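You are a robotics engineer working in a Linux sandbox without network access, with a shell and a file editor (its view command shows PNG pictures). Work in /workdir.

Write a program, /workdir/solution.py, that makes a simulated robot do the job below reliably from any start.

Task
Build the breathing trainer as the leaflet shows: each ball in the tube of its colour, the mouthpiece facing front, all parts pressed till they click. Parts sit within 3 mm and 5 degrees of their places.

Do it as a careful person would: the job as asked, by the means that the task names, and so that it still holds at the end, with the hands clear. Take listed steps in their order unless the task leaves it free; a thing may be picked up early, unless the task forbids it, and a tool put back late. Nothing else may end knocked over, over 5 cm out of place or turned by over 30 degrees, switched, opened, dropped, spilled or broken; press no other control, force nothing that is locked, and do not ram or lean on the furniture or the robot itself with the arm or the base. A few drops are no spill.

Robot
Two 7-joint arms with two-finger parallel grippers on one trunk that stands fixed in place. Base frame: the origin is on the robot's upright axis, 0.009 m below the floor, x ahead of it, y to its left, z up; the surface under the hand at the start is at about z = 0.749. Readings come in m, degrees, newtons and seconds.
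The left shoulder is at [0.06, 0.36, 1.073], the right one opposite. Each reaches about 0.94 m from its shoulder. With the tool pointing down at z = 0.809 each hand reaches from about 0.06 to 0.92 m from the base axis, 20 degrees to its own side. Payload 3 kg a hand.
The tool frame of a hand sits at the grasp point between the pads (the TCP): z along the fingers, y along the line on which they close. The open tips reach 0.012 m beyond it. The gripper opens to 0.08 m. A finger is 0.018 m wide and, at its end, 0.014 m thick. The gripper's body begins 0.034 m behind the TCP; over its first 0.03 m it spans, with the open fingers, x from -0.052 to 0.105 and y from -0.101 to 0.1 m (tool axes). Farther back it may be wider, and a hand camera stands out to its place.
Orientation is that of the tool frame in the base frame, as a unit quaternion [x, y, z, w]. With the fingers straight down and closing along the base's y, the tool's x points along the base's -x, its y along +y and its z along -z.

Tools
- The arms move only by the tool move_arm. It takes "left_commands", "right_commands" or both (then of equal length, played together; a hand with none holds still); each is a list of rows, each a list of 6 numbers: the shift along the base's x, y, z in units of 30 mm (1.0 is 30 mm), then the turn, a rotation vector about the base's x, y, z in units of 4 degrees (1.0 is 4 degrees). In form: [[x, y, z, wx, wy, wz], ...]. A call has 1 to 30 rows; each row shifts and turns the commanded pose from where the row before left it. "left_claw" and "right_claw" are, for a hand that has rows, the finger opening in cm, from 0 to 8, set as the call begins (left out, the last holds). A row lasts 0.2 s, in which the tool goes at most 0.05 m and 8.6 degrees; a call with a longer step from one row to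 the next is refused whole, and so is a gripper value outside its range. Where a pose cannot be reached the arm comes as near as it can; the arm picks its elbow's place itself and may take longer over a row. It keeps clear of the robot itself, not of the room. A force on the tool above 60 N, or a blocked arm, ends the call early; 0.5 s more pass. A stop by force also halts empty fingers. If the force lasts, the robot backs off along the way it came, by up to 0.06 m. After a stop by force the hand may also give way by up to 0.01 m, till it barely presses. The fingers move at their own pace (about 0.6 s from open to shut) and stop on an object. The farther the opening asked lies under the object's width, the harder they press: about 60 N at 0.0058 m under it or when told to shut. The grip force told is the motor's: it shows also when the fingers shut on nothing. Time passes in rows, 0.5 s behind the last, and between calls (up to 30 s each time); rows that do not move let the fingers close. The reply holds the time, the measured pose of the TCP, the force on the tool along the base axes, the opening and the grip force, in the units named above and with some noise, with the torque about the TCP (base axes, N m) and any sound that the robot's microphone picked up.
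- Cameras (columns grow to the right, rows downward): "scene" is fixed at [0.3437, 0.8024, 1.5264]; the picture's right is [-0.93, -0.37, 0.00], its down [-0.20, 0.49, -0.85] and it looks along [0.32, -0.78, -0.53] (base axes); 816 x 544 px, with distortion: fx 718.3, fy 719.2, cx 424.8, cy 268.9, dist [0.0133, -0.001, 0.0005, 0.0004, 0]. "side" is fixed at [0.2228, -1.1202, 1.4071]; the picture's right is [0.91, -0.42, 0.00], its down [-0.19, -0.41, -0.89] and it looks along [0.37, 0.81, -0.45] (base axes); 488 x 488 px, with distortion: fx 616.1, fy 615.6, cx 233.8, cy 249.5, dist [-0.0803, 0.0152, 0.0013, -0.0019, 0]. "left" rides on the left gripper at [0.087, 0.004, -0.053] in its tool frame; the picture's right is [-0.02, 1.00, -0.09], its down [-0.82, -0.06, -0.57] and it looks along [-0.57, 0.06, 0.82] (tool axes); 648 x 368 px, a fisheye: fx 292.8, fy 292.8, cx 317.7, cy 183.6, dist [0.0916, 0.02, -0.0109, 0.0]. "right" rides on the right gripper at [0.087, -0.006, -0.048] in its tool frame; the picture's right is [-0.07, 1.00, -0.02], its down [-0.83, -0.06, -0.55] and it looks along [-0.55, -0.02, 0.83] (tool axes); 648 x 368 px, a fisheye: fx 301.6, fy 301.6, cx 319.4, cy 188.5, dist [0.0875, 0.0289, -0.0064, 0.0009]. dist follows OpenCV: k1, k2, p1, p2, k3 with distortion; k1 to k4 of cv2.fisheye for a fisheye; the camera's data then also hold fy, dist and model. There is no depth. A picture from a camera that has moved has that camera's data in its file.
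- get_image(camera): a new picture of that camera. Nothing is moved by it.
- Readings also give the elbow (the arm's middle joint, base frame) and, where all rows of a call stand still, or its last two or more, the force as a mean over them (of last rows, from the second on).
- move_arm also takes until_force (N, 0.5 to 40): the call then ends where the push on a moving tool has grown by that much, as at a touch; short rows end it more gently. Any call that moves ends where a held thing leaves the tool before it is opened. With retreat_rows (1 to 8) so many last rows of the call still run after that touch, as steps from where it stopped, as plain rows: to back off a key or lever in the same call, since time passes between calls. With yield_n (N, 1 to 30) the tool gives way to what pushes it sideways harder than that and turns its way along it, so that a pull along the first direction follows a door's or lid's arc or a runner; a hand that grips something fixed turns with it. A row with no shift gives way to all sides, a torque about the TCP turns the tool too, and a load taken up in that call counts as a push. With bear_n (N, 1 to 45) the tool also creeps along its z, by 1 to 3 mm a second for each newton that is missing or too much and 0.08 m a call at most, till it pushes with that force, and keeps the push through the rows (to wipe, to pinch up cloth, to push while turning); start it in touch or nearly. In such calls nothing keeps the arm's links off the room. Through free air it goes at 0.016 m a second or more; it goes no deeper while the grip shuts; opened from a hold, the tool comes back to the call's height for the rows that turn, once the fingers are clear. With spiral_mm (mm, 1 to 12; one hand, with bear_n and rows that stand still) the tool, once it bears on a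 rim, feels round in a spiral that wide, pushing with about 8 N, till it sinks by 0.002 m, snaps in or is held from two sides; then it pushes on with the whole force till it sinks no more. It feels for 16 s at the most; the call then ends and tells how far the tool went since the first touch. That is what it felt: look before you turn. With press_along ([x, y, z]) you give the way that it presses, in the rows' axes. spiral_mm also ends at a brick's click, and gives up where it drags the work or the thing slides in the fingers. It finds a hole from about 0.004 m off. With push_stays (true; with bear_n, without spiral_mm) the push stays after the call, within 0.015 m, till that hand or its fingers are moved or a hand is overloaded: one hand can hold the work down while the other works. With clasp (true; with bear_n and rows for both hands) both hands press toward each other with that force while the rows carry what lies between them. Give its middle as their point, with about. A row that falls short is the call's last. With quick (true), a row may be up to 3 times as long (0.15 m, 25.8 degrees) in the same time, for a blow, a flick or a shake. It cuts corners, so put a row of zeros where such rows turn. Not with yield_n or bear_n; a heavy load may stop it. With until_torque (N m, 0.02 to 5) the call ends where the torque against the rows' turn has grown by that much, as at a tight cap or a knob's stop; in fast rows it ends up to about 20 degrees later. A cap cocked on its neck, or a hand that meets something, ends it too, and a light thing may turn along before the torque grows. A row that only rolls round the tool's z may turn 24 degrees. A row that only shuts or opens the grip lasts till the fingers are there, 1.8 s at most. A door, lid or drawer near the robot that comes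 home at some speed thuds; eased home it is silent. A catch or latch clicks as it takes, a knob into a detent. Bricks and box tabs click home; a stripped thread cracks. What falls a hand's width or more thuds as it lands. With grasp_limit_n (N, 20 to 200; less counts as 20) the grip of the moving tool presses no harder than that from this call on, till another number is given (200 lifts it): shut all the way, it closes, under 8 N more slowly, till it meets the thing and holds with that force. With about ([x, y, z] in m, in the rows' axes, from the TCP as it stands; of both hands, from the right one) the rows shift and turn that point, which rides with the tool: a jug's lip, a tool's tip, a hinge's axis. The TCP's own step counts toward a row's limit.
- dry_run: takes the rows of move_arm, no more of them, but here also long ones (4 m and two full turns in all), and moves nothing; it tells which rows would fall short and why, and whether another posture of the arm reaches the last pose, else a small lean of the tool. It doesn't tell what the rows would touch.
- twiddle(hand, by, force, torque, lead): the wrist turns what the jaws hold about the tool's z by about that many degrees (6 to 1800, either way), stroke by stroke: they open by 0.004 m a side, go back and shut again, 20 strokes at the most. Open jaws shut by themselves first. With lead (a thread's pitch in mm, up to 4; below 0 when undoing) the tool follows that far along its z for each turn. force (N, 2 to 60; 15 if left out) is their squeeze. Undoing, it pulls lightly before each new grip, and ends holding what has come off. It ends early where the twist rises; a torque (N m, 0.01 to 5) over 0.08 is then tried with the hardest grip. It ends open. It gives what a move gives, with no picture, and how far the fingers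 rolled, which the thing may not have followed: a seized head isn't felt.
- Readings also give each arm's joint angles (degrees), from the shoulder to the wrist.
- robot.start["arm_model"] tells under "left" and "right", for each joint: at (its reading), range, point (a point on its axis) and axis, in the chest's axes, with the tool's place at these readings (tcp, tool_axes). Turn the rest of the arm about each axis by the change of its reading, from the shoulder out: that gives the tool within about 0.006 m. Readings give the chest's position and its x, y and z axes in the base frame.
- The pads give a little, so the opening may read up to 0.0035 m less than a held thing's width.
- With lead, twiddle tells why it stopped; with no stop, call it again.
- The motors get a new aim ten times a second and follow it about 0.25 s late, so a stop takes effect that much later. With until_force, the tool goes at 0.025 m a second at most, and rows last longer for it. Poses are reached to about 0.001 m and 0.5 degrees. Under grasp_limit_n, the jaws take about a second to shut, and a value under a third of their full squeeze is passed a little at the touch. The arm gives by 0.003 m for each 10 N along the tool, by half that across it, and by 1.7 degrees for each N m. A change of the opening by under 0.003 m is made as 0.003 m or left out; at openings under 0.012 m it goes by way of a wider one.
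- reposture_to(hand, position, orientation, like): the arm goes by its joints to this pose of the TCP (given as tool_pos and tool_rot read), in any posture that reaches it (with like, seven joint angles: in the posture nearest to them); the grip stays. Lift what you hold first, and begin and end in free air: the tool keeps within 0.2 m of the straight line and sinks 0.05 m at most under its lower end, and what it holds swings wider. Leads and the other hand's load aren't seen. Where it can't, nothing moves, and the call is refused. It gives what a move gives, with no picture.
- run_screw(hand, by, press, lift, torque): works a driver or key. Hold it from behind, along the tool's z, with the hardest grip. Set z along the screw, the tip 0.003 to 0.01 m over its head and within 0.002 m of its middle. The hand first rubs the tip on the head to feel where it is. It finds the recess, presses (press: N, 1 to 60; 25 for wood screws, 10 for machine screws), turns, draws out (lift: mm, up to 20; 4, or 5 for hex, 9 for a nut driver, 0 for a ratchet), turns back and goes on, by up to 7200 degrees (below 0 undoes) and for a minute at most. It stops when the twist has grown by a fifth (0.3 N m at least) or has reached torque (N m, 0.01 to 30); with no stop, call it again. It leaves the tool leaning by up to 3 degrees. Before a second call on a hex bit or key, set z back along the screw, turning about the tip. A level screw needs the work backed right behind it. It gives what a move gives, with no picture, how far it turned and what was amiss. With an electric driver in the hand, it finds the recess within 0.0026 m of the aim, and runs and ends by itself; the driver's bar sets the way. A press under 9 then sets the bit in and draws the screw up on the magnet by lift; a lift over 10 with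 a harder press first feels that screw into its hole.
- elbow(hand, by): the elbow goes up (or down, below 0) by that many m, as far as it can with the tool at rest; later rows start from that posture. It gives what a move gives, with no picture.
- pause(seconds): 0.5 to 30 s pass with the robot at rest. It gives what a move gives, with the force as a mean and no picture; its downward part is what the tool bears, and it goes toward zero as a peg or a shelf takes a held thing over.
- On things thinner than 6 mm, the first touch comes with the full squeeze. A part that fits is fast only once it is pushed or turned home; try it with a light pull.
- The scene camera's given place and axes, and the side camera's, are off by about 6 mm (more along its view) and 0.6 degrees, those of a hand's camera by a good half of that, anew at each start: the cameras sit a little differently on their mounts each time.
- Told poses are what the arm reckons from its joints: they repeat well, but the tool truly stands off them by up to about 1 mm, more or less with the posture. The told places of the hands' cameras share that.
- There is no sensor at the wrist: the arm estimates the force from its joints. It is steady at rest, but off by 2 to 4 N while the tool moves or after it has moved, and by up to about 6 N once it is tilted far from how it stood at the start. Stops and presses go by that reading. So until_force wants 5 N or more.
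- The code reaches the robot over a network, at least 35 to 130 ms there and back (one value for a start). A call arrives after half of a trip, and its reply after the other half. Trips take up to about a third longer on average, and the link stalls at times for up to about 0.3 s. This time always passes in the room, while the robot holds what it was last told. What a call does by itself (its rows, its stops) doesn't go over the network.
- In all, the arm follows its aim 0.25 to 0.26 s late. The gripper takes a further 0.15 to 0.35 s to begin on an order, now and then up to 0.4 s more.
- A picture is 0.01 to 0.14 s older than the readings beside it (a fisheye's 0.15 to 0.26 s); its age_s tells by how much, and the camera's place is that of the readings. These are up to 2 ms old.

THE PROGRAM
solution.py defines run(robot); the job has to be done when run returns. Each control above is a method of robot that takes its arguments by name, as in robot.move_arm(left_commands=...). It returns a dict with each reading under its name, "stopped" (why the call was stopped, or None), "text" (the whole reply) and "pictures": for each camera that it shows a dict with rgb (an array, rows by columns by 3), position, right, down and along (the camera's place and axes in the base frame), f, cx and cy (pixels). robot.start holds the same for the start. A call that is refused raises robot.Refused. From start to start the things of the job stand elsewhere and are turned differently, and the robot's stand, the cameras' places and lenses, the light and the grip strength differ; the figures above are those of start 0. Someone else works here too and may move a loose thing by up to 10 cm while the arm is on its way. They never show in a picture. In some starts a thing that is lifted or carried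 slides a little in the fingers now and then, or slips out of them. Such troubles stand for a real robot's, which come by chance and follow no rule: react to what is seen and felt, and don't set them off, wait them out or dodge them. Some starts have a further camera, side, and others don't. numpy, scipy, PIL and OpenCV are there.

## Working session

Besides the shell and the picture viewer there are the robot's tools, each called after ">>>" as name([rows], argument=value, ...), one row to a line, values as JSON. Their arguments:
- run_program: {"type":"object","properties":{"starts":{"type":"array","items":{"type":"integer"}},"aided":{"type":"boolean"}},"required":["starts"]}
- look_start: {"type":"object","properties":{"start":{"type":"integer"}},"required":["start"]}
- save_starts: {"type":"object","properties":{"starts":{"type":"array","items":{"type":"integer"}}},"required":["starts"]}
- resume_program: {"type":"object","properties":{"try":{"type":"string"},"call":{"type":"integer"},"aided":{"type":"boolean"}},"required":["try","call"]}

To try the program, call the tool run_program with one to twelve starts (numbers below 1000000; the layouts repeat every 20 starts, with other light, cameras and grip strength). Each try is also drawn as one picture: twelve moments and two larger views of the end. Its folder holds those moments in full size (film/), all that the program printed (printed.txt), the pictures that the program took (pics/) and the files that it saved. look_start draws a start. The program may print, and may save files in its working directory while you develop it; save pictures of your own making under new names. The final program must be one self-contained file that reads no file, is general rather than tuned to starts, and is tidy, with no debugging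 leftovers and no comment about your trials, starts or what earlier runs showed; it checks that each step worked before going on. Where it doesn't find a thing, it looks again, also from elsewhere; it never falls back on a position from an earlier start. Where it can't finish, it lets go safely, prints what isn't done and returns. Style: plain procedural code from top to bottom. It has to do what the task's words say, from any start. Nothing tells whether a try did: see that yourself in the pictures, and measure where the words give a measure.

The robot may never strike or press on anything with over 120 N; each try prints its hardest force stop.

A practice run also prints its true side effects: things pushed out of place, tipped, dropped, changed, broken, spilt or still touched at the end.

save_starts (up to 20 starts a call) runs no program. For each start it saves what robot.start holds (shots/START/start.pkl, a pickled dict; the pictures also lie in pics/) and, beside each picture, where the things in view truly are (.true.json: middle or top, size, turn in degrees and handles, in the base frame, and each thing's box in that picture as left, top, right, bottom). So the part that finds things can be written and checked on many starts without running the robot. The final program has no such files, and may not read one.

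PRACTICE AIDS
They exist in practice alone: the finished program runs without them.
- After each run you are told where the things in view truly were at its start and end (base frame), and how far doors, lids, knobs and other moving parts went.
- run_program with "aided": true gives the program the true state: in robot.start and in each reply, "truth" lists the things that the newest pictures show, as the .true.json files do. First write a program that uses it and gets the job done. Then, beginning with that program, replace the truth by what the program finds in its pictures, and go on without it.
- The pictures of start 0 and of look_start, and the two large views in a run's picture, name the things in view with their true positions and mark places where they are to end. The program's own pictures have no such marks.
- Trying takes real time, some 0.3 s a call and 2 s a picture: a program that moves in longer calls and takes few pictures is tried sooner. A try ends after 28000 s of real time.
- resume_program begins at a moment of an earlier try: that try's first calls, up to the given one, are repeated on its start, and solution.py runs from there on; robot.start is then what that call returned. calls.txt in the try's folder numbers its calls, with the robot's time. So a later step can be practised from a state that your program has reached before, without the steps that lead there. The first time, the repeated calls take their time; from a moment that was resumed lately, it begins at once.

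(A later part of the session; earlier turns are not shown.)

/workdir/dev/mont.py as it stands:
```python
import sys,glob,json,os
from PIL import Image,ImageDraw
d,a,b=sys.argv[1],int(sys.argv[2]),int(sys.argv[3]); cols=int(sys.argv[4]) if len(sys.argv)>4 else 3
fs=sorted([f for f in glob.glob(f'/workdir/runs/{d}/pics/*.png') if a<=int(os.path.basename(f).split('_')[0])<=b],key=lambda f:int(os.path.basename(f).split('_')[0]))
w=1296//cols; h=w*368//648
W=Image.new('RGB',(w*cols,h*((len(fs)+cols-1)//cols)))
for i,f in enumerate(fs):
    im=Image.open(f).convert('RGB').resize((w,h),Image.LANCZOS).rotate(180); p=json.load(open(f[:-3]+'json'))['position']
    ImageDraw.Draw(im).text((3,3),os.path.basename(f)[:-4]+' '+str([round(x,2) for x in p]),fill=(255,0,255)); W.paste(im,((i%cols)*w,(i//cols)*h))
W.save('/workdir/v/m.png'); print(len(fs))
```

>>> run_program(starts=[123,154,155,156,157,158,159,160,161,162,163])

```text
start 123: the program ran to its end; ended at 5595 s after 3439 calls; force stops 0; side effects: none; picture: runs/071_start123/film.png
truly, at the start (base frame, m): trainer base middle [0.821, -0.06, 0.799], turned -10.0 degrees; red ball middle [0.729, -0.257, 0.751], turned 142.0 degrees; yellow ball middle [0.804, -0.199, 0.761], turned 41.0 degrees; green ball middle [0.831, -0.231, 0.761], turned -140.0 degrees; red banded tube middle [0.607, 0.243, 0.755], turned -4.0 degrees; yellow banded tube middle [0.8, 0.086, 0.794], turned -108.0 degrees; green banded tube middle [0.624, 0.094, 0.755], turned 62.0 degrees; trainer top middle [0.608, -0.095, 0.75], turned 117.0 degrees; breath filter middle [0.648, -0.224, 0.765], turned 18.0 degrees; mouthpiece middle [0.827, -0.391, 0.767], turned -47.0 degrees; burn gel box middle [0.601, -0.458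, 0.756], turned -56.0 degrees; ball holder middle [0.831, -0.231, 0.746], turned -51.0 degrees; cold pack box middle [0.71, -0.552, 0.759], turned -85.0 degrees; foil blanket box middle [0.811, -0.494, 0.754], turned -108.0 degrees; white dust cap middle [0.574, 0.353, 0.748], turned -69.0 degrees; grooved post middle [0.745, 0.464, 0.825], turned -124.0 degrees
truly, at the end (base frame, m): trainer base middle [0.716, -0.046, 0.799], turned -76.0 degrees; red ball middle [0.72, 0.001, 0.761], turned 145.0 degrees; yellow ball middle [0.731, -0.043, 0.761], turned 96.0 degrees; green ball middle [0.741, -0.086, 0.761], turned 134.0 degrees; red banded tube middle [0.72, 0.0, 0.805], turned 125.0 degrees; yellow banded tube middle [0.73, -0.042, 0.805], turned -74.0 degrees; green banded tube middle [0.741, -0.085, 0.805], turned 105.0 degrees; trainer top middle [0.74, -0.04, 0.86], turned -76.0 degrees; breath filter middle [0.648, -0.224, 0.765], turned 18.0 degrees; mouthpiece middle [0.827, -0.391, 0.767], turned -47.0 degrees; top sign middle [0.61, 0.643, 0.763], turned -86.0 degrees; white eye cup middle [0.624, 0.486, 0.76], turned -88.0 degrees; grooved post middle [0.745, 0.464, 0.825], turned -124.0 degrees; grooved post middle [0.783, 0.52, 0.825], turned -124.0 degrees; burn gel box middle [0.601, -0.458, 0.756], turned -56.0 degrees; cold pack box middle [0.71, -0.552, 0.759], turned -85.0 degrees
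truly, parts that move: brown carton left bottom flap turns from 90 (shut) to 0 (open) degrees: 0 at the start, 0 to 0 on the way, 0 at the end; brown carton left wall turns from 90 (shut) to 0 (open) degrees: 2 at the start, 2 to 2 on the way, 2 at the end; brown carton front bottom flap turns from 90 (shut) to 0 (open) degrees: 0 at the start, 0 to 0 on the way, 0 at the end; brown carton left top flap turns from 90 (shut) to 0 (open) degrees: 0 at the start, 0 to 0 on the way, 0 at the end; brown carton front top flap turns from 90 (shut) to 0 (open) degrees: 0 at the start, 0 to 0 on the way, 0 at the end
Setback: the filter is not to be seen.
Setback: the filter is not to be seen.
Setback: the filter is not to be seen.
Setback: the filter is not to be seen.
Setback: the filter is not to be seen.
Setback: the filter is not to be seen.
Setback: the filter is not to be seen.
Setback: the filter is not to be seen.
Setback: the filter is not to be seen.
Not done: filter, mouthpiece.

start 154: the program ran to its end; ended at 1493 s after 895 calls; force stops 0; side effects: none; picture: runs/071_start154/film.png
truly, at the start (base frame, m): trainer base middle [0.773, -0.114, 0.796], turned 78.0 degrees; red ball middle [0.673, -0.499, 0.745], turned 111.0 degrees; yellow ball middle [0.771, -0.28, 0.754], turned 125.0 degrees; green ball middle [0.751, -0.322, 0.754], turned -133.0 degrees; red banded tube middle [0.826, 0.171, 0.791], turned -93.0 degrees; yellow banded tube middle [0.789, 0.042, 0.75], turned -145.0 degrees; green banded tube middle [0.765, 0.144, 0.791], turned -102.0 degrees; trainer top middle [0.62, 0.029, 0.744], turned 142.0 degrees; breath filter middle [0.623, -0.127, 0.76], turned -85.0 degrees; mouthpiece middle [0.599, -0.291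, 0.748], turned 143.0 degrees; blue dust cap middle [0.695, 0.285, 0.742], turned -123.0 degrees; white dust cap middle [0.62, 0.352, 0.742], turned -85.0 degrees; grooved post middle [0.836, 0.342, 0.826], turned -150.0 degrees; blue eye cup middle [0.665, 0.438, 0.754], turned -56.0 degrees; white eye cup middle [0.738, 0.422, 0.754], turned -128.0 degrees; ball holder middle [0.751, -0.322, 0.74], turned -117.0 degrees
truly, at the end (base frame, m): trainer base middle [0.687, 0.014, 0.796], turned -89.0 degrees; red ball middle [0.701, 0.06, 0.756], turned 109.0 degrees; yellow ball middle [0.702, 0.014, 0.756], turned 156.0 degrees; green ball middle [0.703, -0.032, 0.756], turned 87.0 degrees; red banded tube middle [0.701, 0.06, 0.801], turned 128.0 degrees; yellow banded tube middle [0.702, 0.014, 0.801], turned -15.0 degrees; green banded tube middle [0.702, -0.032, 0.801], turned -112.0 degrees; trainer top middle [0.713, 0.014, 0.859], turned -89.0 degrees; breath filter middle [0.648, 0.013, 0.786], turned 176.0 degrees; mouthpiece middle [0.639, 0.013, 0.824], turned -89.0 degrees; burn gel box middle [0.562, -0.532, 0.751], turned -101.0 degrees; cold pack box middle [0.703, -0.578, 0.76], turned -87.0 degrees; top sign middle [0.724, 0.551, 0.759], turned -68.0 degrees; brown carton left bottom flap middle [0.609, -0.762, 0.742], turned to 0.0 degrees (shut 90.0, open 0.0); blue eye cup middle [0.665, 0.438, 0.754], turned -56.0 degrees; eye pad box middle [0.72, 0.741, 0.767], turned -101.0 degrees
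truly, parts that move: brown carton left bottom flap turns from 90 (shut) to 0 (open) degrees: 0 at the start, 0 to 0 on the way, 0 at the end; brown carton front bottom flap turns from 90 (shut) to 0 (open) degrees: 0 at the start, 0 to 0 on the way, 0 at the end; brown carton left wall turns from 90 (shut) to 0 (open) degrees: 2 at the start, 2 to 2 on the way, 2 at the end
The breathing trainer is built.

start 155: the program ran to its end; ended at 1394 s after 854 calls; force stops 0; side effects: none; picture: runs/071_start155/film.png
truly, at the start (base frame, m): trainer base middle [0.831, -0.033, 0.795], turned 99.0 degrees; red ball middle [0.78, -0.195, 0.757], turned 110.0 degrees; yellow ball middle [0.747, -0.144, 0.76], turned 46.0 degrees; green ball middle [0.801, -0.236, 0.757], turned 137.0 degrees; red banded tube middle [0.811, 0.15, 0.751], turned 74.0 degrees; yellow banded tube middle [0.602, 0.1, 0.751], turned 80.0 degrees; green banded tube middle [0.737, 0.124, 0.79], turned -118.0 degrees; trainer top middle [0.7, 0.231, 0.745], turned 99.0 degrees; breath filter middle [0.651, -0.149, 0.761], turned -166.0 degrees; mouthpiece middle [0.648, -0.291, 0.763], turned -50.0 degrees; white dust cap middle [0.567, 0.308, 0.744], turned -69.0 degrees; grooved post middle [0.741, 0.415, 0.829], turned -51.0 degrees; grooved post middle [0.788, 0.358, 0.829], turned -51.0 degrees; blue dust cap middle [0.61, 0.391, 0.744], turned -87.0 degrees; blue eye cup middle [0.577, 0.467, 0.755], turned -65.0 degrees; picture plate middle [0.802, 0.417, 0.778], turned -51.0 degrees
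truly, at the end (base frame, m): trainer base middle [0.684, -0.015, 0.795], turned -89.0 degrees; red ball middle [0.698, 0.03, 0.757], turned 1.0 degrees; yellow ball middle [0.699, -0.014, 0.757], turned -83.0 degrees; green ball middle [0.698, -0.059, 0.757], turned -152.0 degrees; red banded tube middle [0.698, 0.029, 0.801], turned -80.0 degrees; yellow banded tube middle [0.699, -0.015, 0.801], turned -170.0 degrees; green banded tube middle [0.699, -0.06, 0.801], turned -137.0 degrees; trainer top middle [0.709, -0.015, 0.856], turned -89.0 degrees; breath filter middle [0.647, -0.016, 0.786], turned 165.0 degrees; mouthpiece middle [0.638, -0.016, 0.823], turned -89.0 degrees; top sign middle [0.575, 0.712, 0.761], turned -55.0 degrees; blue eye cup middle [0.577, 0.467, 0.755], turned -65.0 degrees; white eye cup middle [0.657, 0.496, 0.755], turned -126.0 degrees; burn gel box middle [0.642, -0.47, 0.751], turned -112.0 degrees; eye pad box middle [0.57, 0.784, 0.767], turned -91.0 degrees; grooved post middle [0.741, 0.415, 0.829], turned -51.0 degrees
truly, parts that move: brown carton left bottom flap turns from 90 (shut) to 0 (open) degrees: 0 at the start, 0 to 0 on the way, 0 at the end; brown carton front bottom flap turns from 90 (shut) to 0 (open) degrees: 0 at the start, 0 to 0 on the way, 0 at the end; brown carton left wall turns from 90 (shut) to 0 (open) degrees: 2 at the start, 2 to 2 on the way, 2 at the end
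The breathing trainer is built.

start 156: the program ran to its end; ended at 1439 s after 875 calls; force stops 0; side effects: none; picture: runs/071_start156/film.png
truly, at the start (base frame, m): trainer base middle [0.654, -0.092, 0.804], turned 170.0 degrees; red ball middle [0.852, -0.266, 0.754], turned -4.0 degrees; yellow ball middle [0.746, -0.188, 0.754], turned 91.0 degrees; green ball middle [0.708, -0.305, 0.764], turned -100.0 degrees; red banded tube middle [0.615, 0.103, 0.798], turned -65.0 degrees; yellow banded tube middle [0.812, 0.021, 0.758], turned -96.0 degrees; green banded tube middle [0.755, 0.21, 0.798], turned -77.0 degrees; trainer top middle [0.919, 0.171, 0.752], turned -103.0 degrees; breath filter middle [0.557, -0.257, 0.768], turned -111.0 degrees; mouthpiece middle [0.655, -0.279, 0.756], turned 5.0 degrees; white dust cap middle [0.667, 0.301, 0.75], turned -67.0 degrees; burn gel box middle [0.546, -0.48, 0.758], turned -100.0 degrees; blue eye cup middle [0.731, 0.375, 0.761], turned -97.0 degrees; ball holder middle [0.708, -0.305, 0.749], turned -103.0 degrees; blue dust cap middle [0.784, 0.293, 0.75], turned -96.0 degrees; cold pack box middle [0.625, -0.582, 0.761], turned -119.0 degrees
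truly, at the end (base frame, m): trainer base middle [0.685, -0.033, 0.804], turned -89.0 degrees; red ball middle [0.7, 0.013, 0.764], turned 126.0 degrees; yellow ball middle [0.7, -0.032, 0.764], turned 102.0 degrees; green ball middle [0.7, -0.078, 0.764], turned -30.0 degrees; red banded tube middle [0.699, 0.013, 0.809], turned -134.0 degrees; yellow banded tube middle [0.7, -0.033, 0.809], turned -127.0 degrees; green banded tube middle [0.7, -0.078, 0.809], turned 135.0 degrees; trainer top middle [0.71, -0.032, 0.865], turned -89.0 degrees; breath filter middle [0.647, -0.034, 0.794], turned -60.0 degrees; mouthpiece middle [0.638, -0.034, 0.831], turned -89.0 degrees; cold pack box middle [0.625, -0.582, 0.761], turned -119.0 degrees; burn gel box middle [0.546, -0.48, 0.758], turned -100.0 degrees; brown carton left wall middle [0.522, -0.718, 0.751], turned to 2.0 degrees (shut 90.0, open 0.0); brown carton left top flap middle [0.607, -0.721, 0.751], turned to 0.0 degrees (shut 90.0, open 0.0); foil blanket box middle [0.732, -0.621, 0.769], turned -108.0 degrees; brown carton left bottom flap middle [0.438, -0.716, 0.751], turned to 0.0 degrees (shut 90.0, open 0.0)
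truly, parts that move: brown carton left wall turns from 90 (shut) to 0 (open) degrees: 2 at the start, 2 to 2 on the way, 2 at the end; brown carton left top flap turns from 90 (shut) to 0 (open) degrees: 0 at the start, 0 to 0 on the way, 0 at the end; brown carton left bottom flap turns from 90 (shut) to 0 (open) degrees: 0 at the start, 0 to 0 on the way, 0 at the end; brown carton front top flap turns from 90 (shut) to 0 (open) degrees: 0 at the start, 0 to 0 on the way, 0 at the end
The breathing trainer is built.

start 157: the program ran to its end; ended at 1203 s after 760 calls; force stops 0; side effects: none; picture: runs/071_start157/film.png
truly, at the start (base frame, m): trainer base middle [0.713, -0.136, 0.792], turned -112.0 degrees; red ball middle [0.764, -0.377, 0.753], turned 13.0 degrees; yellow ball middle [0.694, -0.314, 0.753], turned -132.0 degrees; green ball middle [0.703, -0.339, 0.756], turned -9.0 degrees; red banded tube middle [0.805, 0.026, 0.787], turned -136.0 degrees; yellow banded tube middle [0.764, 0.099, 0.787], turned -108.0 degrees; green banded tube middle [0.709, 0.016, 0.748], turned -37.0 degrees; trainer top middle [0.509, -0.386, 0.742], turned -80.0 degrees; breath filter middle [0.617, -0.4, 0.758], turned -173.0 degrees; mouthpiece middle [0.57, 0.037, 0.759], turned -121.0 degrees; ball holder middle [0.729, -0.346, 0.739], turned -42.0 degrees; burn gel box middle [0.534, -0.629, 0.748], turned -130.0 degrees; cold pack box middle [0.645, -0.615, 0.75], turned -100.0 degrees; foil blanket box middle [0.756, -0.624, 0.748], turned -137.0 degrees; white dust cap middle [0.589, 0.261, 0.742], turned -64.0 degrees
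truly, at the end (base frame, m): trainer base middle [0.673, -0.121, 0.792], turned -90.0 degrees; red ball middle [0.686, -0.075, 0.754], turned -158.0 degrees; yellow ball middle [0.687, -0.12, 0.754], turned -121.0 degrees; green ball middle [0.686, -0.164, 0.754], turned -79.0 degrees; red banded tube middle [0.687, -0.076, 0.797], turned -175.0 degrees; yellow banded tube middle [0.687, -0.121, 0.797], turned -8.0 degrees; green banded tube middle [0.687, -0.165, 0.797], turned -80.0 degrees; trainer top middle [0.697, -0.12, 0.853], turned -90.0 degrees; breath filter middle [0.636, -0.121, 0.782], turned -13.0 degrees; mouthpiece middle [0.627, -0.121, 0.819], turned -90.0 degrees; top sign middle [0.631, 0.61, 0.756], turned -111.0 degrees; burn gel box middle [0.534, -0.629, 0.748], turned -130.0 degrees; cold pack box middle [0.645, -0.615, 0.75], turned -100.0 degrees; eye pad box middle [0.695, 0.697, 0.763], turned -102.0 degrees; white eye cup middle [0.658, 0.423, 0.755], turned -138.0 degrees; eye pad box middle [0.679, 0.779, 0.763], turned -86.0 degrees
truly, parts that move: brown carton left bottom flap turns from 90 (shut) to 0 (open) degrees: 0 at the start, 0 to 0 on the way, 0 at the end; brown carton left wall turns from 90 (shut) to 0 (open) degrees: 2 at the start, 2 to 2 on the way, 2 at the end; brown carton front bottom flap turns from 90 (shut) to 0 (open) degrees: 0 at the start, 0 to 0 on the way, 0 at the end
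The breathing trainer is built.

start 158: the program ran to its end; ended at 1362 s after 847 calls; force stops 0; side effects: none; picture: runs/071_start158/film.png
truly, at the start (base frame, m): trainer base middle [0.628, 0.032, 0.786], turned 86.0 degrees; red ball middle [0.874, -0.332, 0.741], turned 4.0 degrees; yellow ball middle [0.777, -0.173, 0.751], turned 178.0 degrees; green ball middle [0.798, -0.199, 0.753], turned 99.0 degrees; red banded tube middle [0.706, 0.24, 0.781], turned -97.0 degrees; yellow banded tube middle [0.803, 0.016, 0.745], turned 2.0 degrees; green banded tube middle [0.742, 0.11, 0.781], turned -126.0 degrees; trainer top middle [0.796, 0.153, 0.739], turned 150.0 degrees; breath filter middle [0.658, -0.17, 0.754], turned 149.0 degrees; mouthpiece middle [0.712, -0.359, 0.743], turned -84.0 degrees; white dust cap middle [0.564, 0.371, 0.738], turned -67.0 degrees; blue dust cap middle [0.692, 0.326, 0.738], turned -64.0 degrees; blue eye cup middle [0.647, 0.418, 0.75], turned -78.0 degrees; grooved post middle [0.818, 0.343, 0.824], turned -88.0 degrees; ball holder middle [0.798, -0.209, 0.737], turned -59.0 degrees; grooved post middle [0.816, 0.417, 0.824], turned -88.0 degrees
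truly, at the end (base frame, m): trainer base middle [0.687, -0.016, 0.786], turned -90.0 degrees; red ball middle [0.701, 0.026, 0.75], turned -55.0 degrees; yellow ball middle [0.701, -0.016, 0.75], turned 177.0 degrees; green ball middle [0.701, -0.056, 0.75], turned 109.0 degrees; red banded tube middle [0.701, 0.026, 0.791], turned 83.0 degrees; yellow banded tube middle [0.701, -0.016, 0.791], turned -20.0 degrees; green banded tube middle [0.701, -0.057, 0.791], turned -125.0 degrees; trainer top middle [0.71, -0.016, 0.843], turned -90.0 degrees; breath filter middle [0.652, -0.016, 0.777], turned 70.0 degrees; mouthpiece middle [0.644, -0.016, 0.812], turned -90.0 degrees; top sign middle [0.588, 0.595, 0.753], turned -98.0 degrees; white eye cup middle [0.649, 0.519, 0.75], turned -32.0 degrees; burn gel box middle [0.644, -0.509, 0.745], turned -104.0 degrees; eye pad box middle [0.6, 0.783, 0.759], turned -92.0 degrees; blue eye cup middle [0.647, 0.418, 0.75], turned -78.0 degrees; cold pack box middle [0.748, -0.525, 0.748], turned -89.0 degrees
truly, parts that move: brown carton left bottom flap turns from 90 (shut) to 0 (open) degrees: 0 at the start, 0 to 0 on the way, 0 at the end; brown carton front bottom flap turns from 90 (shut) to 0 (open) degrees: 0 at the start, 0 to 0 on the way, 0 at the end; brown carton left wall turns from 90 (shut) to 0 (open) degrees: 2 at the start, 2 to 2 on the way, 2 at the end
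The breathing trainer is built.

start 159: the program ran to its end; ended at 1532 s after 942 calls; force stops 0; side effects: none; picture: runs/071_start159/film.png
truly, at the start (base frame, m): trainer base middle [0.788, -0.05, 0.794], turned -39.0 degrees; red ball middle [0.752, -0.236, 0.756], turned -116.0 degrees; yellow ball middle [0.749, -0.278, 0.756], turned -148.0 degrees; green ball middle [0.755, -0.194, 0.756], turned -149.0 degrees; red banded tube middle [0.554, 0.108, 0.789], turned -75.0 degrees; yellow banded tube middle [0.793, 0.102, 0.789], turned -58.0 degrees; green banded tube middle [0.673, 0.112, 0.75], turned -40.0 degrees; trainer top middle [0.6, -0.099, 0.744], turned 176.0 degrees; breath filter middle [0.602, -0.018, 0.76], turned 179.0 degrees; mouthpiece middle [0.667, -0.282, 0.748], turned -37.0 degrees; blue dust cap middle [0.605, 0.293, 0.743], turned -54.0 degrees; white dust cap middle [0.526, 0.301, 0.743], turned -131.0 degrees; grooved post middle [0.739, 0.413, 0.828], turned -135.0 degrees; blue eye cup middle [0.525, 0.462, 0.755], turned -116.0 degrees; white eye cup middle [0.633, 0.458, 0.755], turned -88.0 degrees; picture plate middle [0.8, 0.405, 0.777], turned -135.0 degrees
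truly, at the end (base frame, m): trainer base middle [0.7, -0.048, 0.794], turned -88.0 degrees; red ball middle [0.713, -0.004, 0.756], turned -164.0 degrees; yellow ball middle [0.714, -0.048, 0.756], turned 119.0 degrees; green ball middle [0.715, -0.091, 0.756], turned 143.0 degrees; red banded tube middle [0.713, -0.004, 0.799], turned -133.0 degrees; yellow banded tube middle [0.714, -0.048, 0.799], turned 112.0 degrees; green banded tube middle [0.716, -0.092, 0.799], turned -89.0 degrees; trainer top middle [0.724, -0.047, 0.854], turned -88.0 degrees; breath filter middle [0.663, -0.05, 0.784], turned 129.0 degrees; mouthpiece middle [0.654, -0.05, 0.821], turned -89.0 degrees; top sign middle [0.53, 0.588, 0.757], turned -73.0 degrees; burn gel box middle [0.634, -0.522, 0.752], turned -103.0 degrees; eye pad box middle [0.536, 0.754, 0.765], turned -90.0 degrees; blue eye cup middle [0.525, 0.462, 0.755], turned -116.0 degrees; white eye cup middle [0.633, 0.458, 0.755], turned -88.0 degrees; grooved post middle [0.739, 0.413, 0.828], turned -135.0 degrees
truly, parts that move: brown carton left bottom flap turns from 90 (shut) to 0 (open) degrees: 0 at the start, 0 to 0 on the way, 0 at the end; brown carton left wall turns from 90 (shut) to 0 (open) degrees: 2 at the start, 2 to 2 on the way, 2 at the end; brown carton front bottom flap turns from 90 (shut) to 0 (open) degrees: 0 at the start, 0 to 0 on the way, 0 at the end
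Setback: stopped in row 12 (left hand): the held thing left the tool.
The breathing trainer is built.

start 160: the program ran to its end; ended at 1515 s after 900 calls; force stops 0; side effects: none; picture: runs/071_start160/film.png
truly, at the start (base frame, m): trainer base middle [0.822, -0.112, 0.81], turned -15.0 degrees; red ball middle [0.84, -0.305, 0.77], turned 162.0 degrees; yellow ball middle [0.859, -0.341, 0.77], turned 35.0 degrees; green ball middle [0.878, -0.376, 0.77], turned -7.0 degrees; red banded tube middle [0.649, -0.004, 0.804], turned -111.0 degrees; yellow banded tube middle [0.853, 0.072, 0.764], turned 91.0 degrees; green banded tube middle [0.684, 0.056, 0.764], turned -23.0 degrees; trainer top middle [0.613, -0.362, 0.759], turned -80.0 degrees; breath filter middle [0.637, -0.202, 0.774], turned 93.0 degrees; mouthpiece middle [0.736, -0.355, 0.763], turned -98.0 degrees; white dust cap middle [0.641, 0.257, 0.758], turned -70.0 degrees; grooved post middle [0.793, 0.274, 0.833], turned -82.0 degrees; blue dust cap middle [0.712, 0.224, 0.758], turned -44.0 degrees; burn gel box middle [0.614, -0.625, 0.764], turned -89.0 degrees; grooved post middle [0.784, 0.34, 0.833], turned -82.0 degrees; cold pack box middle [0.771, -0.614, 0.778], turned -40.0 degrees
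truly, at the end (base frame, m): trainer base middle [0.719, -0.105, 0.81], turned -76.0 degrees; red ball middle [0.721, -0.057, 0.771], turned -166.0 degrees; yellow ball middle [0.732, -0.101, 0.771], turned -151.0 degrees; green ball middle [0.744, -0.144, 0.771], turned 149.0 degrees; red banded tube middle [0.722, -0.057, 0.815], turned -177.0 degrees; yellow banded tube middle [0.733, -0.101, 0.815], turned -37.0 degrees; green banded tube middle [0.744, -0.145, 0.815], turned -85.0 degrees; trainer top middle [0.743, -0.099, 0.871], turned -76.0 degrees; breath filter middle [0.682, -0.114, 0.8], turned 24.0 degrees; mouthpiece middle [0.674, -0.117, 0.837], turned -75.0 degrees; burn gel box middle [0.614, -0.625, 0.764], turned -89.0 degrees; top sign middle [0.681, 0.572, 0.771], turned -88.0 degrees; eye pad box middle [0.696, 0.707, 0.778], turned -98.0 degrees; cold pack box middle [0.771, -0.614, 0.778], turned -40.0 degrees; eye pad box middle [0.674, 0.788, 0.778], turned -82.0 degrees; brown carton left bottom flap middle [0.701, -0.749, 0.757], turned to 0.0 degrees (shut 90.0, open 0.0)
truly, parts that move: brown carton left bottom flap turns from 90 (shut) to 0 (open) degrees: 0 at the start, 0 to 0 on the way, 0 at the end; brown carton front bottom flap turns from 90 (shut) to 0 (open) degrees: 0 at the start, 0 to 0 on the way, 0 at the end
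Setback: stopped in row 18 (right hand): the held thing left the tool.
The breathing trainer is built.

start 161: the program ran to its end; ended at 1776 s after 1041 calls; force stops 0; side effects: none; picture: runs/071_start161/film.png
truly, at the start (base frame, m): trainer base middle [0.593, 0.231, 0.809], turned 8.0 degrees; red ball middle [0.709, -0.132, 0.759], turned 155.0 degrees; yellow ball middle [0.793, 0.019, 0.769], turned -90.0 degrees; green ball middle [0.779, -0.021, 0.771], turned 127.0 degrees; red banded tube middle [0.715, 0.218, 0.803], turned -64.0 degrees; yellow banded tube middle [0.808, 0.267, 0.763], turned -142.0 degrees; green banded tube middle [0.787, 0.169, 0.803], turned -50.0 degrees; trainer top middle [0.704, 0.018, 0.757], turned 102.0 degrees; breath filter middle [0.774, -0.288, 0.773], turned 166.0 degrees; mouthpiece middle [0.713, -0.224, 0.762], turned -7.0 degrees; white dust cap middle [0.538, 0.393, 0.756], turned -75.0 degrees; blue dust cap middle [0.651, 0.427, 0.756], turned -109.0 degrees; grooved post middle [0.66, 0.53, 0.84], turned -92.0 degrees; blue eye cup middle [0.594, 0.54, 0.768], turned -41.0 degrees; ball holder middle [0.793, -0.024, 0.754], turned -90.0 degrees; grooved post middle [0.663, 0.603, 0.84], turned -92.0 degrees
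truly, at the end (base frame, m): trainer base middle [0.659, 0.1, 0.809], turned -90.0 degrees; red ball middle [0.674, 0.146, 0.77], turned -155.0 degrees; yellow ball middle [0.675, 0.1, 0.77], turned -130.0 degrees; green ball middle [0.674, 0.055, 0.77], turned -43.0 degrees; red banded tube middle [0.674, 0.146, 0.814], turned -173.0 degrees; yellow banded tube middle [0.674, 0.1, 0.814], turned -18.0 degrees; green banded tube middle [0.674, 0.055, 0.814], turned -141.0 degrees; trainer top middle [0.685, 0.1, 0.871], turned -90.0 degrees; breath filter middle [0.621, 0.1, 0.799], turned -132.0 degrees; mouthpiece middle [0.612, 0.1, 0.837], turned -90.0 degrees; grooved post middle [0.663, 0.603, 0.84], turned -92.0 degrees; grooved post middle [0.66, 0.53, 0.84], turned -92.0 degrees; white eye cup middle [0.583, 0.603, 0.768], turned -75.0 degrees; blue eye cup middle [0.594, 0.54, 0.768], turned -41.0 degrees; picture plate middle [0.71, 0.564, 0.789], turned -92.0 degrees; top sign middle [0.487, 0.731, 0.772], turned -89.0 degrees
truly, parts that move: brown carton left bottom flap turns from 90 (shut) to 0 (open) degrees: 0 at the start, 0 to 0 on the way, 0 at the end
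Setback: the filter is no longer where it was.
The breathing trainer is built.

start 162: the program ran to its end; ended at 1556 s after 929 calls; force stops 0; side effects: none; picture: runs/071_start162/film.png
truly, at the start (base frame, m): trainer base middle [0.688, -0.267, 0.8], turned 86.0 degrees; red ball middle [0.78, -0.426, 0.761], turned -136.0 degrees; yellow ball middle [0.805, -0.362, 0.764], turned -89.0 degrees; green ball middle [0.76, -0.468, 0.761], turned -48.0 degrees; red banded tube middle [0.774, -0.037, 0.756], turned -31.0 degrees; yellow banded tube middle [0.738, -0.102, 0.756], turned -42.0 degrees; green banded tube middle [0.846, -0.149, 0.756], turned 62.0 degrees; trainer top middle [0.633, -0.068, 0.75], turned 87.0 degrees; breath filter middle [0.532, -0.522, 0.766], turned 33.0 degrees; mouthpiece middle [0.566, -0.457, 0.754], turned -101.0 degrees; white dust cap middle [0.662, 0.185, 0.749], turned -130.0 degrees; blue dust cap middle [0.806, 0.129, 0.749], turned -158.0 degrees; burn gel box middle [0.549, -0.627, 0.757], turned -146.0 degrees; grooved post middle [0.915, 0.157, 0.826], turned -101.0 degrees; blue eye cup middle [0.7, 0.285, 0.762], turned -72.0 degrees; ball holder middle [0.78, -0.426, 0.747], turned -115.0 degrees
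truly, at the end (base frame, m): 
The breathing trainer is built.

start 163: the program ran to its end; ended at 1144 s after 774 calls; force stops 0; side effects: none; picture: runs/071_start163/film.png
truly, at the start (base frame, m): trainer base middle [0.821, -0.06, 0.799], turned -10.0 degrees; red ball middle [0.729, -0.257, 0.751], turned 142.0 degrees; yellow ball middle [0.804, -0.199, 0.761], turned 41.0 degrees; green ball middle [0.831, -0.231, 0.761], turned -140.0 degrees; red banded tube middle [0.607, 0.243, 0.755], turned -4.0 degrees; yellow banded tube middle [0.8, 0.086, 0.794], turned -108.0 degrees; green banded tube middle [0.624, 0.094, 0.755], turned 62.0 degrees; trainer top middle [0.608, -0.095, 0.75], turned 117.0 degrees; breath filter middle [0.648, -0.224, 0.765], turned 18.0 degrees; mouthpiece middle [0.826, -0.391, 0.767], turned -47.0 degrees; white dust cap middle [0.574, 0.352, 0.748], turned -69.0 degrees; blue dust cap middle [0.691, 0.375, 0.748], turned -70.0 degrees; grooved post middle [0.745, 0.463, 0.825], turned -124.0 degrees; blue eye cup middle [0.574, 0.44, 0.76], turned -146.0 degrees; burn gel box middle [0.601, -0.459, 0.756], turned -56.0 degrees; small mirror middle [0.838, 0.441, 0.786], turned -124.0 degrees
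truly, at the end (base frame, m): trainer base middle [0.717, -0.046, 0.799], turned -75.0 degrees; red ball middle [0.718, 0.001, 0.761], turned 157.0 degrees; yellow ball middle [0.731, -0.042, 0.761], turned 14.0 degrees; green ball middle [0.741, -0.085, 0.761], turned 105.0 degrees; red banded tube middle [0.719, 0.001, 0.805], turned 85.0 degrees; yellow banded tube middle [0.731, -0.042, 0.805], turned -63.0 degrees; green banded tube middle [0.742, -0.085, 0.805], turned 105.0 degrees; trainer top middle [0.74, -0.039, 0.86], turned -75.0 degrees; breath filter middle [0.681, -0.055, 0.79], turned 63.0 degrees; mouthpiece middle [0.673, -0.058, 0.826], turned -75.0 degrees; top sign middle [0.611, 0.643, 0.763], turned -86.0 degrees; white eye cup middle [0.624, 0.485, 0.76], turned -88.0 degrees; grooved post middle [0.745, 0.463, 0.825], turned -124.0 degrees; grooved post middle [0.783, 0.519, 0.825], turned -124.0 degrees; burn gel box middle [0.601, -0.459, 0.756], turned -56.0 degrees; cold pack box middle [0.71, -0.553, 0.759], turned -85.0 degrees
truly, parts that move: brown carton left bottom flap turns from 90 (shut) to 0 (open) degrees: 0 at the start, 0 to 0 on the way, 0 at the end; brown carton left wall turns from 90 (shut) to 0 (open) degrees: 2 at the start, 2 to 2 on the way, 2 at the end; brown carton front bottom flap turns from 90 (shut) to 0 (open) degrees: 0 at the start, 0 to 0 on the way, 0 at the end; brown carton left top flap turns from 90 (shut) to 0 (open) degrees: 0 at the start, 0 to 0 on the way, 0 at the end
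The breathing trainer is built.
```

```bash
cd /workdir; cmp solution.py dev/final_071.py && echo same; cat dev/t2.py | cut -c1-260 | tail -22; python3 dev/meas.py 071_start162
```

```text
same
import numpy as np
# base(x,y,z,yaw), balls r y g, tubes r y g, top(+yaw), filter, mouthpiece(+yaw)
T={130:[(.701,-.049,.797,-85),(.711,-.005,.761),(.716,-.047,.761),(.719,-.09,.761),(.712,-.005,.802),(.715,-.048,.802),(.719,-.09,.802),(.725,-.047,.856,-85),(.666,-.052,.788),(.658,-.053,.823,-85)],
131:[(.683,.001,.798,-90),(.697,.045,.761),(.696,.002,.761),(.696,-.042,.761),(.697,.044,.803),(.697,.001,.803),(.697,-.042,.803),(.707,.001,.856,-90),(.647,.001,.788),(.639,.001,.824,-90)],
132:[(.668,-.005,.795,-89),(.68,.036,.761),(.68,-.006,.761),(.681,-.044,.761),(.68,.035,.8),(.681,-.005,.8),(.681,-.044,.8),(.69,-.004,.849,-89),(.634,-.005,.786),(.626,-.005,.819,-90)],
133:[(.692,.152,.801,-73),(.692,.198,.763),(.707,.156,.763),(.719,.114,.763),(.693,.198,.806),(.706,.156,.806),(.719,.114,.806),(.716,.159,.861,-73),(.657,.141,.791),(.649,.138,.828,-74)],
134:[(.681,.022,.796,-93),(.698,.068,.756),(.696,.022,.756),(.694,-.024,.756),(.698,.067,.801),(.696,.021,.801),(.694,-.025,.801),(.707,.021,.859,-93),(.642,.024,.786),(.633,.024,.824,-94)],
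135:[(.687,-.015,.795,-90),(.701,.029,.757),(.702,-.015,.757),(.701,-.059,.757),(.701,.03,.801),(.701,-.015,.801),(.702,-.059,.801),(.712,-.015,.856,-90),(.65,-.015,.786),(.641,-.015,.823,-89)],
136:[(.687,-.029,.804,-89),(.7,.016,.764),(.701,-.029,.764),(.702,-.074,.764),(.701,.017,.809),(.701,-.028,.809),(.702,-.074,.809),(.712,-.028,.865,-90),(.649,-.029,.794),(.64,-.029,.832,-89)],
137:[(.644,-.105,.792,-91),(.66,-.061,.754),(.659,-.104,.754),(.658,-.148,.754),(.659,-.06,.797),(.659,-.105,.797),(.658,-.149,.797),(.669,-.105,.853,-90),(.607,-.104,.782),(.598,-.104,.819,-90)],
138:[(.688,.152,.786,-90),(.702,.194,.75),(.702,.153,.75),(.702,.111,.75),(.702,.194,.791),(.702,.152,.791),(.702,.111,.791),(.712,.152,.843,-90),(.653,.152,.777),(.645,.152,.812,-90)],
139:[(.702,-.044,.794,-91),(.717,-.001,.756),(.716,-.045,.756),(.715,-.089,.756),(.717,-.001,.799),(.716,-.045,.799),(.716,-.089,.799),(.727,-.045,.854,-91),(.665,-.044,.784),(.656,-.044,.821,-90)]}
N=np.array([(-43,14.2,20.5),(0,14.2,20.5),(43,14.2,20.5),(-43,14.2,62.5),(0,14.2,62.5),(43,14.2,62.5),(0,24.2,116),(0,-35.6,48),(0,-44.4,83.6)])-(0,0,57.5)
for s,t in T.items():
    a=np.radians(t[0][3]); R=np.array([[np.cos(a),-np.sin(a),0],[np.sin(a),np.cos(a),0],[0,0,1]])
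    P=(np.array([p[:3] for p in t[1:]])-t[0][:3])@R*1000; k=(P*N).sum()/(N*N).sum()
    print(s,'scale %.3f'%k,'worst off %.1f mm'%np.linalg.norm(P-k*N,axis=1).max(),'top',t[7][3]-t[0][3],'deg, mouthpiece',t[9][3]-t[0][3],'deg')
calibration [0.69, 0.74, 0.82, 0.77, 0.77, 0.76, 0.69, 0.84, 0.85, 0.82] 1.031 0.7405 ('red', 'yellow', 'green')
base 0.71 0.66 [ 0.702 -0.046  0.741] -89.6
red tube 0.84 off mm [ 0.5 -0.5  1. ] tilt 0.6 yaw -0.0
yellow tube 0.74 off mm [ 2.3 -0.6  0.9] tilt 1.6 yaw 0.0
green tube 0.82 off mm [-0.4  0.2  1. ] tilt 0.6 yaw 0.0
red ball shows True
yellow ball shows True
green ball shows True
top 0.67 off mm [-0.2 -0.4  0.6] tilt 0.1 yaw 0.2
filter 0.65 off mm [-0.2 -1.   0.5] tilt 0.2 yaw -0.0
mouthpiece 0.7 off mm [-0.4 -1.   0.5] tilt 0.5 yaw -0.0
```

```bash
cd /workdir; python3 - <<'E'
import glob,json,os,numpy as np
fs=sorted(glob.glob('runs/071_start123/pics/*.json'),key=lambda f:int(os.path.basename(f).split('_')[0]))
print(len(fs))
for f in fs:
    n=int(os.path.basename(f).split('_')[0])
    if 740<n<1130: print(os.path.basename(f)[:-5],end=' ')
E
python3 dev/mont.py 071_start123 750 1090 6
```

```text
598
743_right 752_left 758_left 763_left 768_left 776_right 781_right 786_right 791_right 799_left 805_left 810_left 815_left 823_right 828_right 833_right 838_right 846_left 852_left 857_left 862_left 868_left 873_left 878_left 884_left 890_left 895_left 900_left 905_left 916_left 921_left 927_left 932_left 937_left 942_left 947_left 953_left 958_left 963_left 970_left 975_left 980_left 985_left 993_right 998_right 1003_right 1008_right 1013_right 1018_right 1024_right 1029_right 1034_right 1039_right 1044_right 1049_right 1054_right 1059_right 1065_right 1070_right 1079_left 1085_left 1091_left 1096_left 1101_left 1106_left 1115_right 1120_right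 1125_right 60
```

View /workdir/v/m.png

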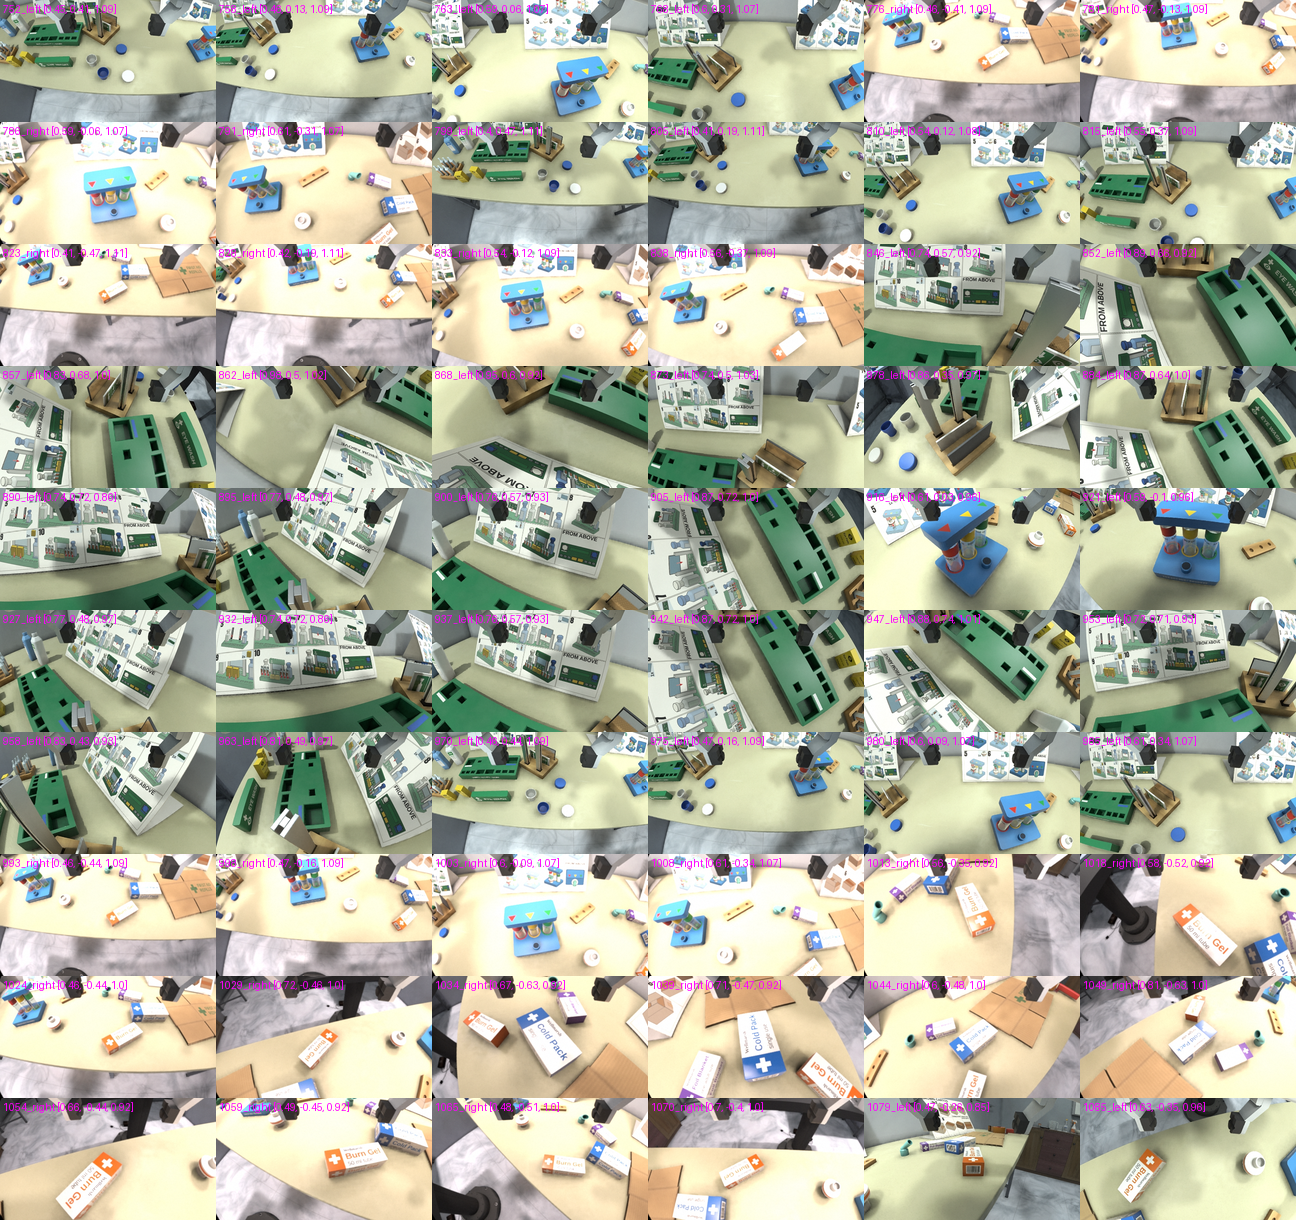

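```bash
cd /workdir && cmp solution.py dev/final_071.py && echo same && python3 dev/lint.py; wc -l solution.py; ls src; grep -n "^def " solution.py | wc -l; grep -n "open(\|pickle\|truth\|imwrite\|np.save\|np.load" solution.py
```

```text
same
unused: []
long lines []
2399 solution.py
p1_basics.py
p2_models.py
p3_vision.py
p4_arms.py
p5_room.py
p6_find.py
p7_plan.py
p8_handle.py
p9_build.py
203
```

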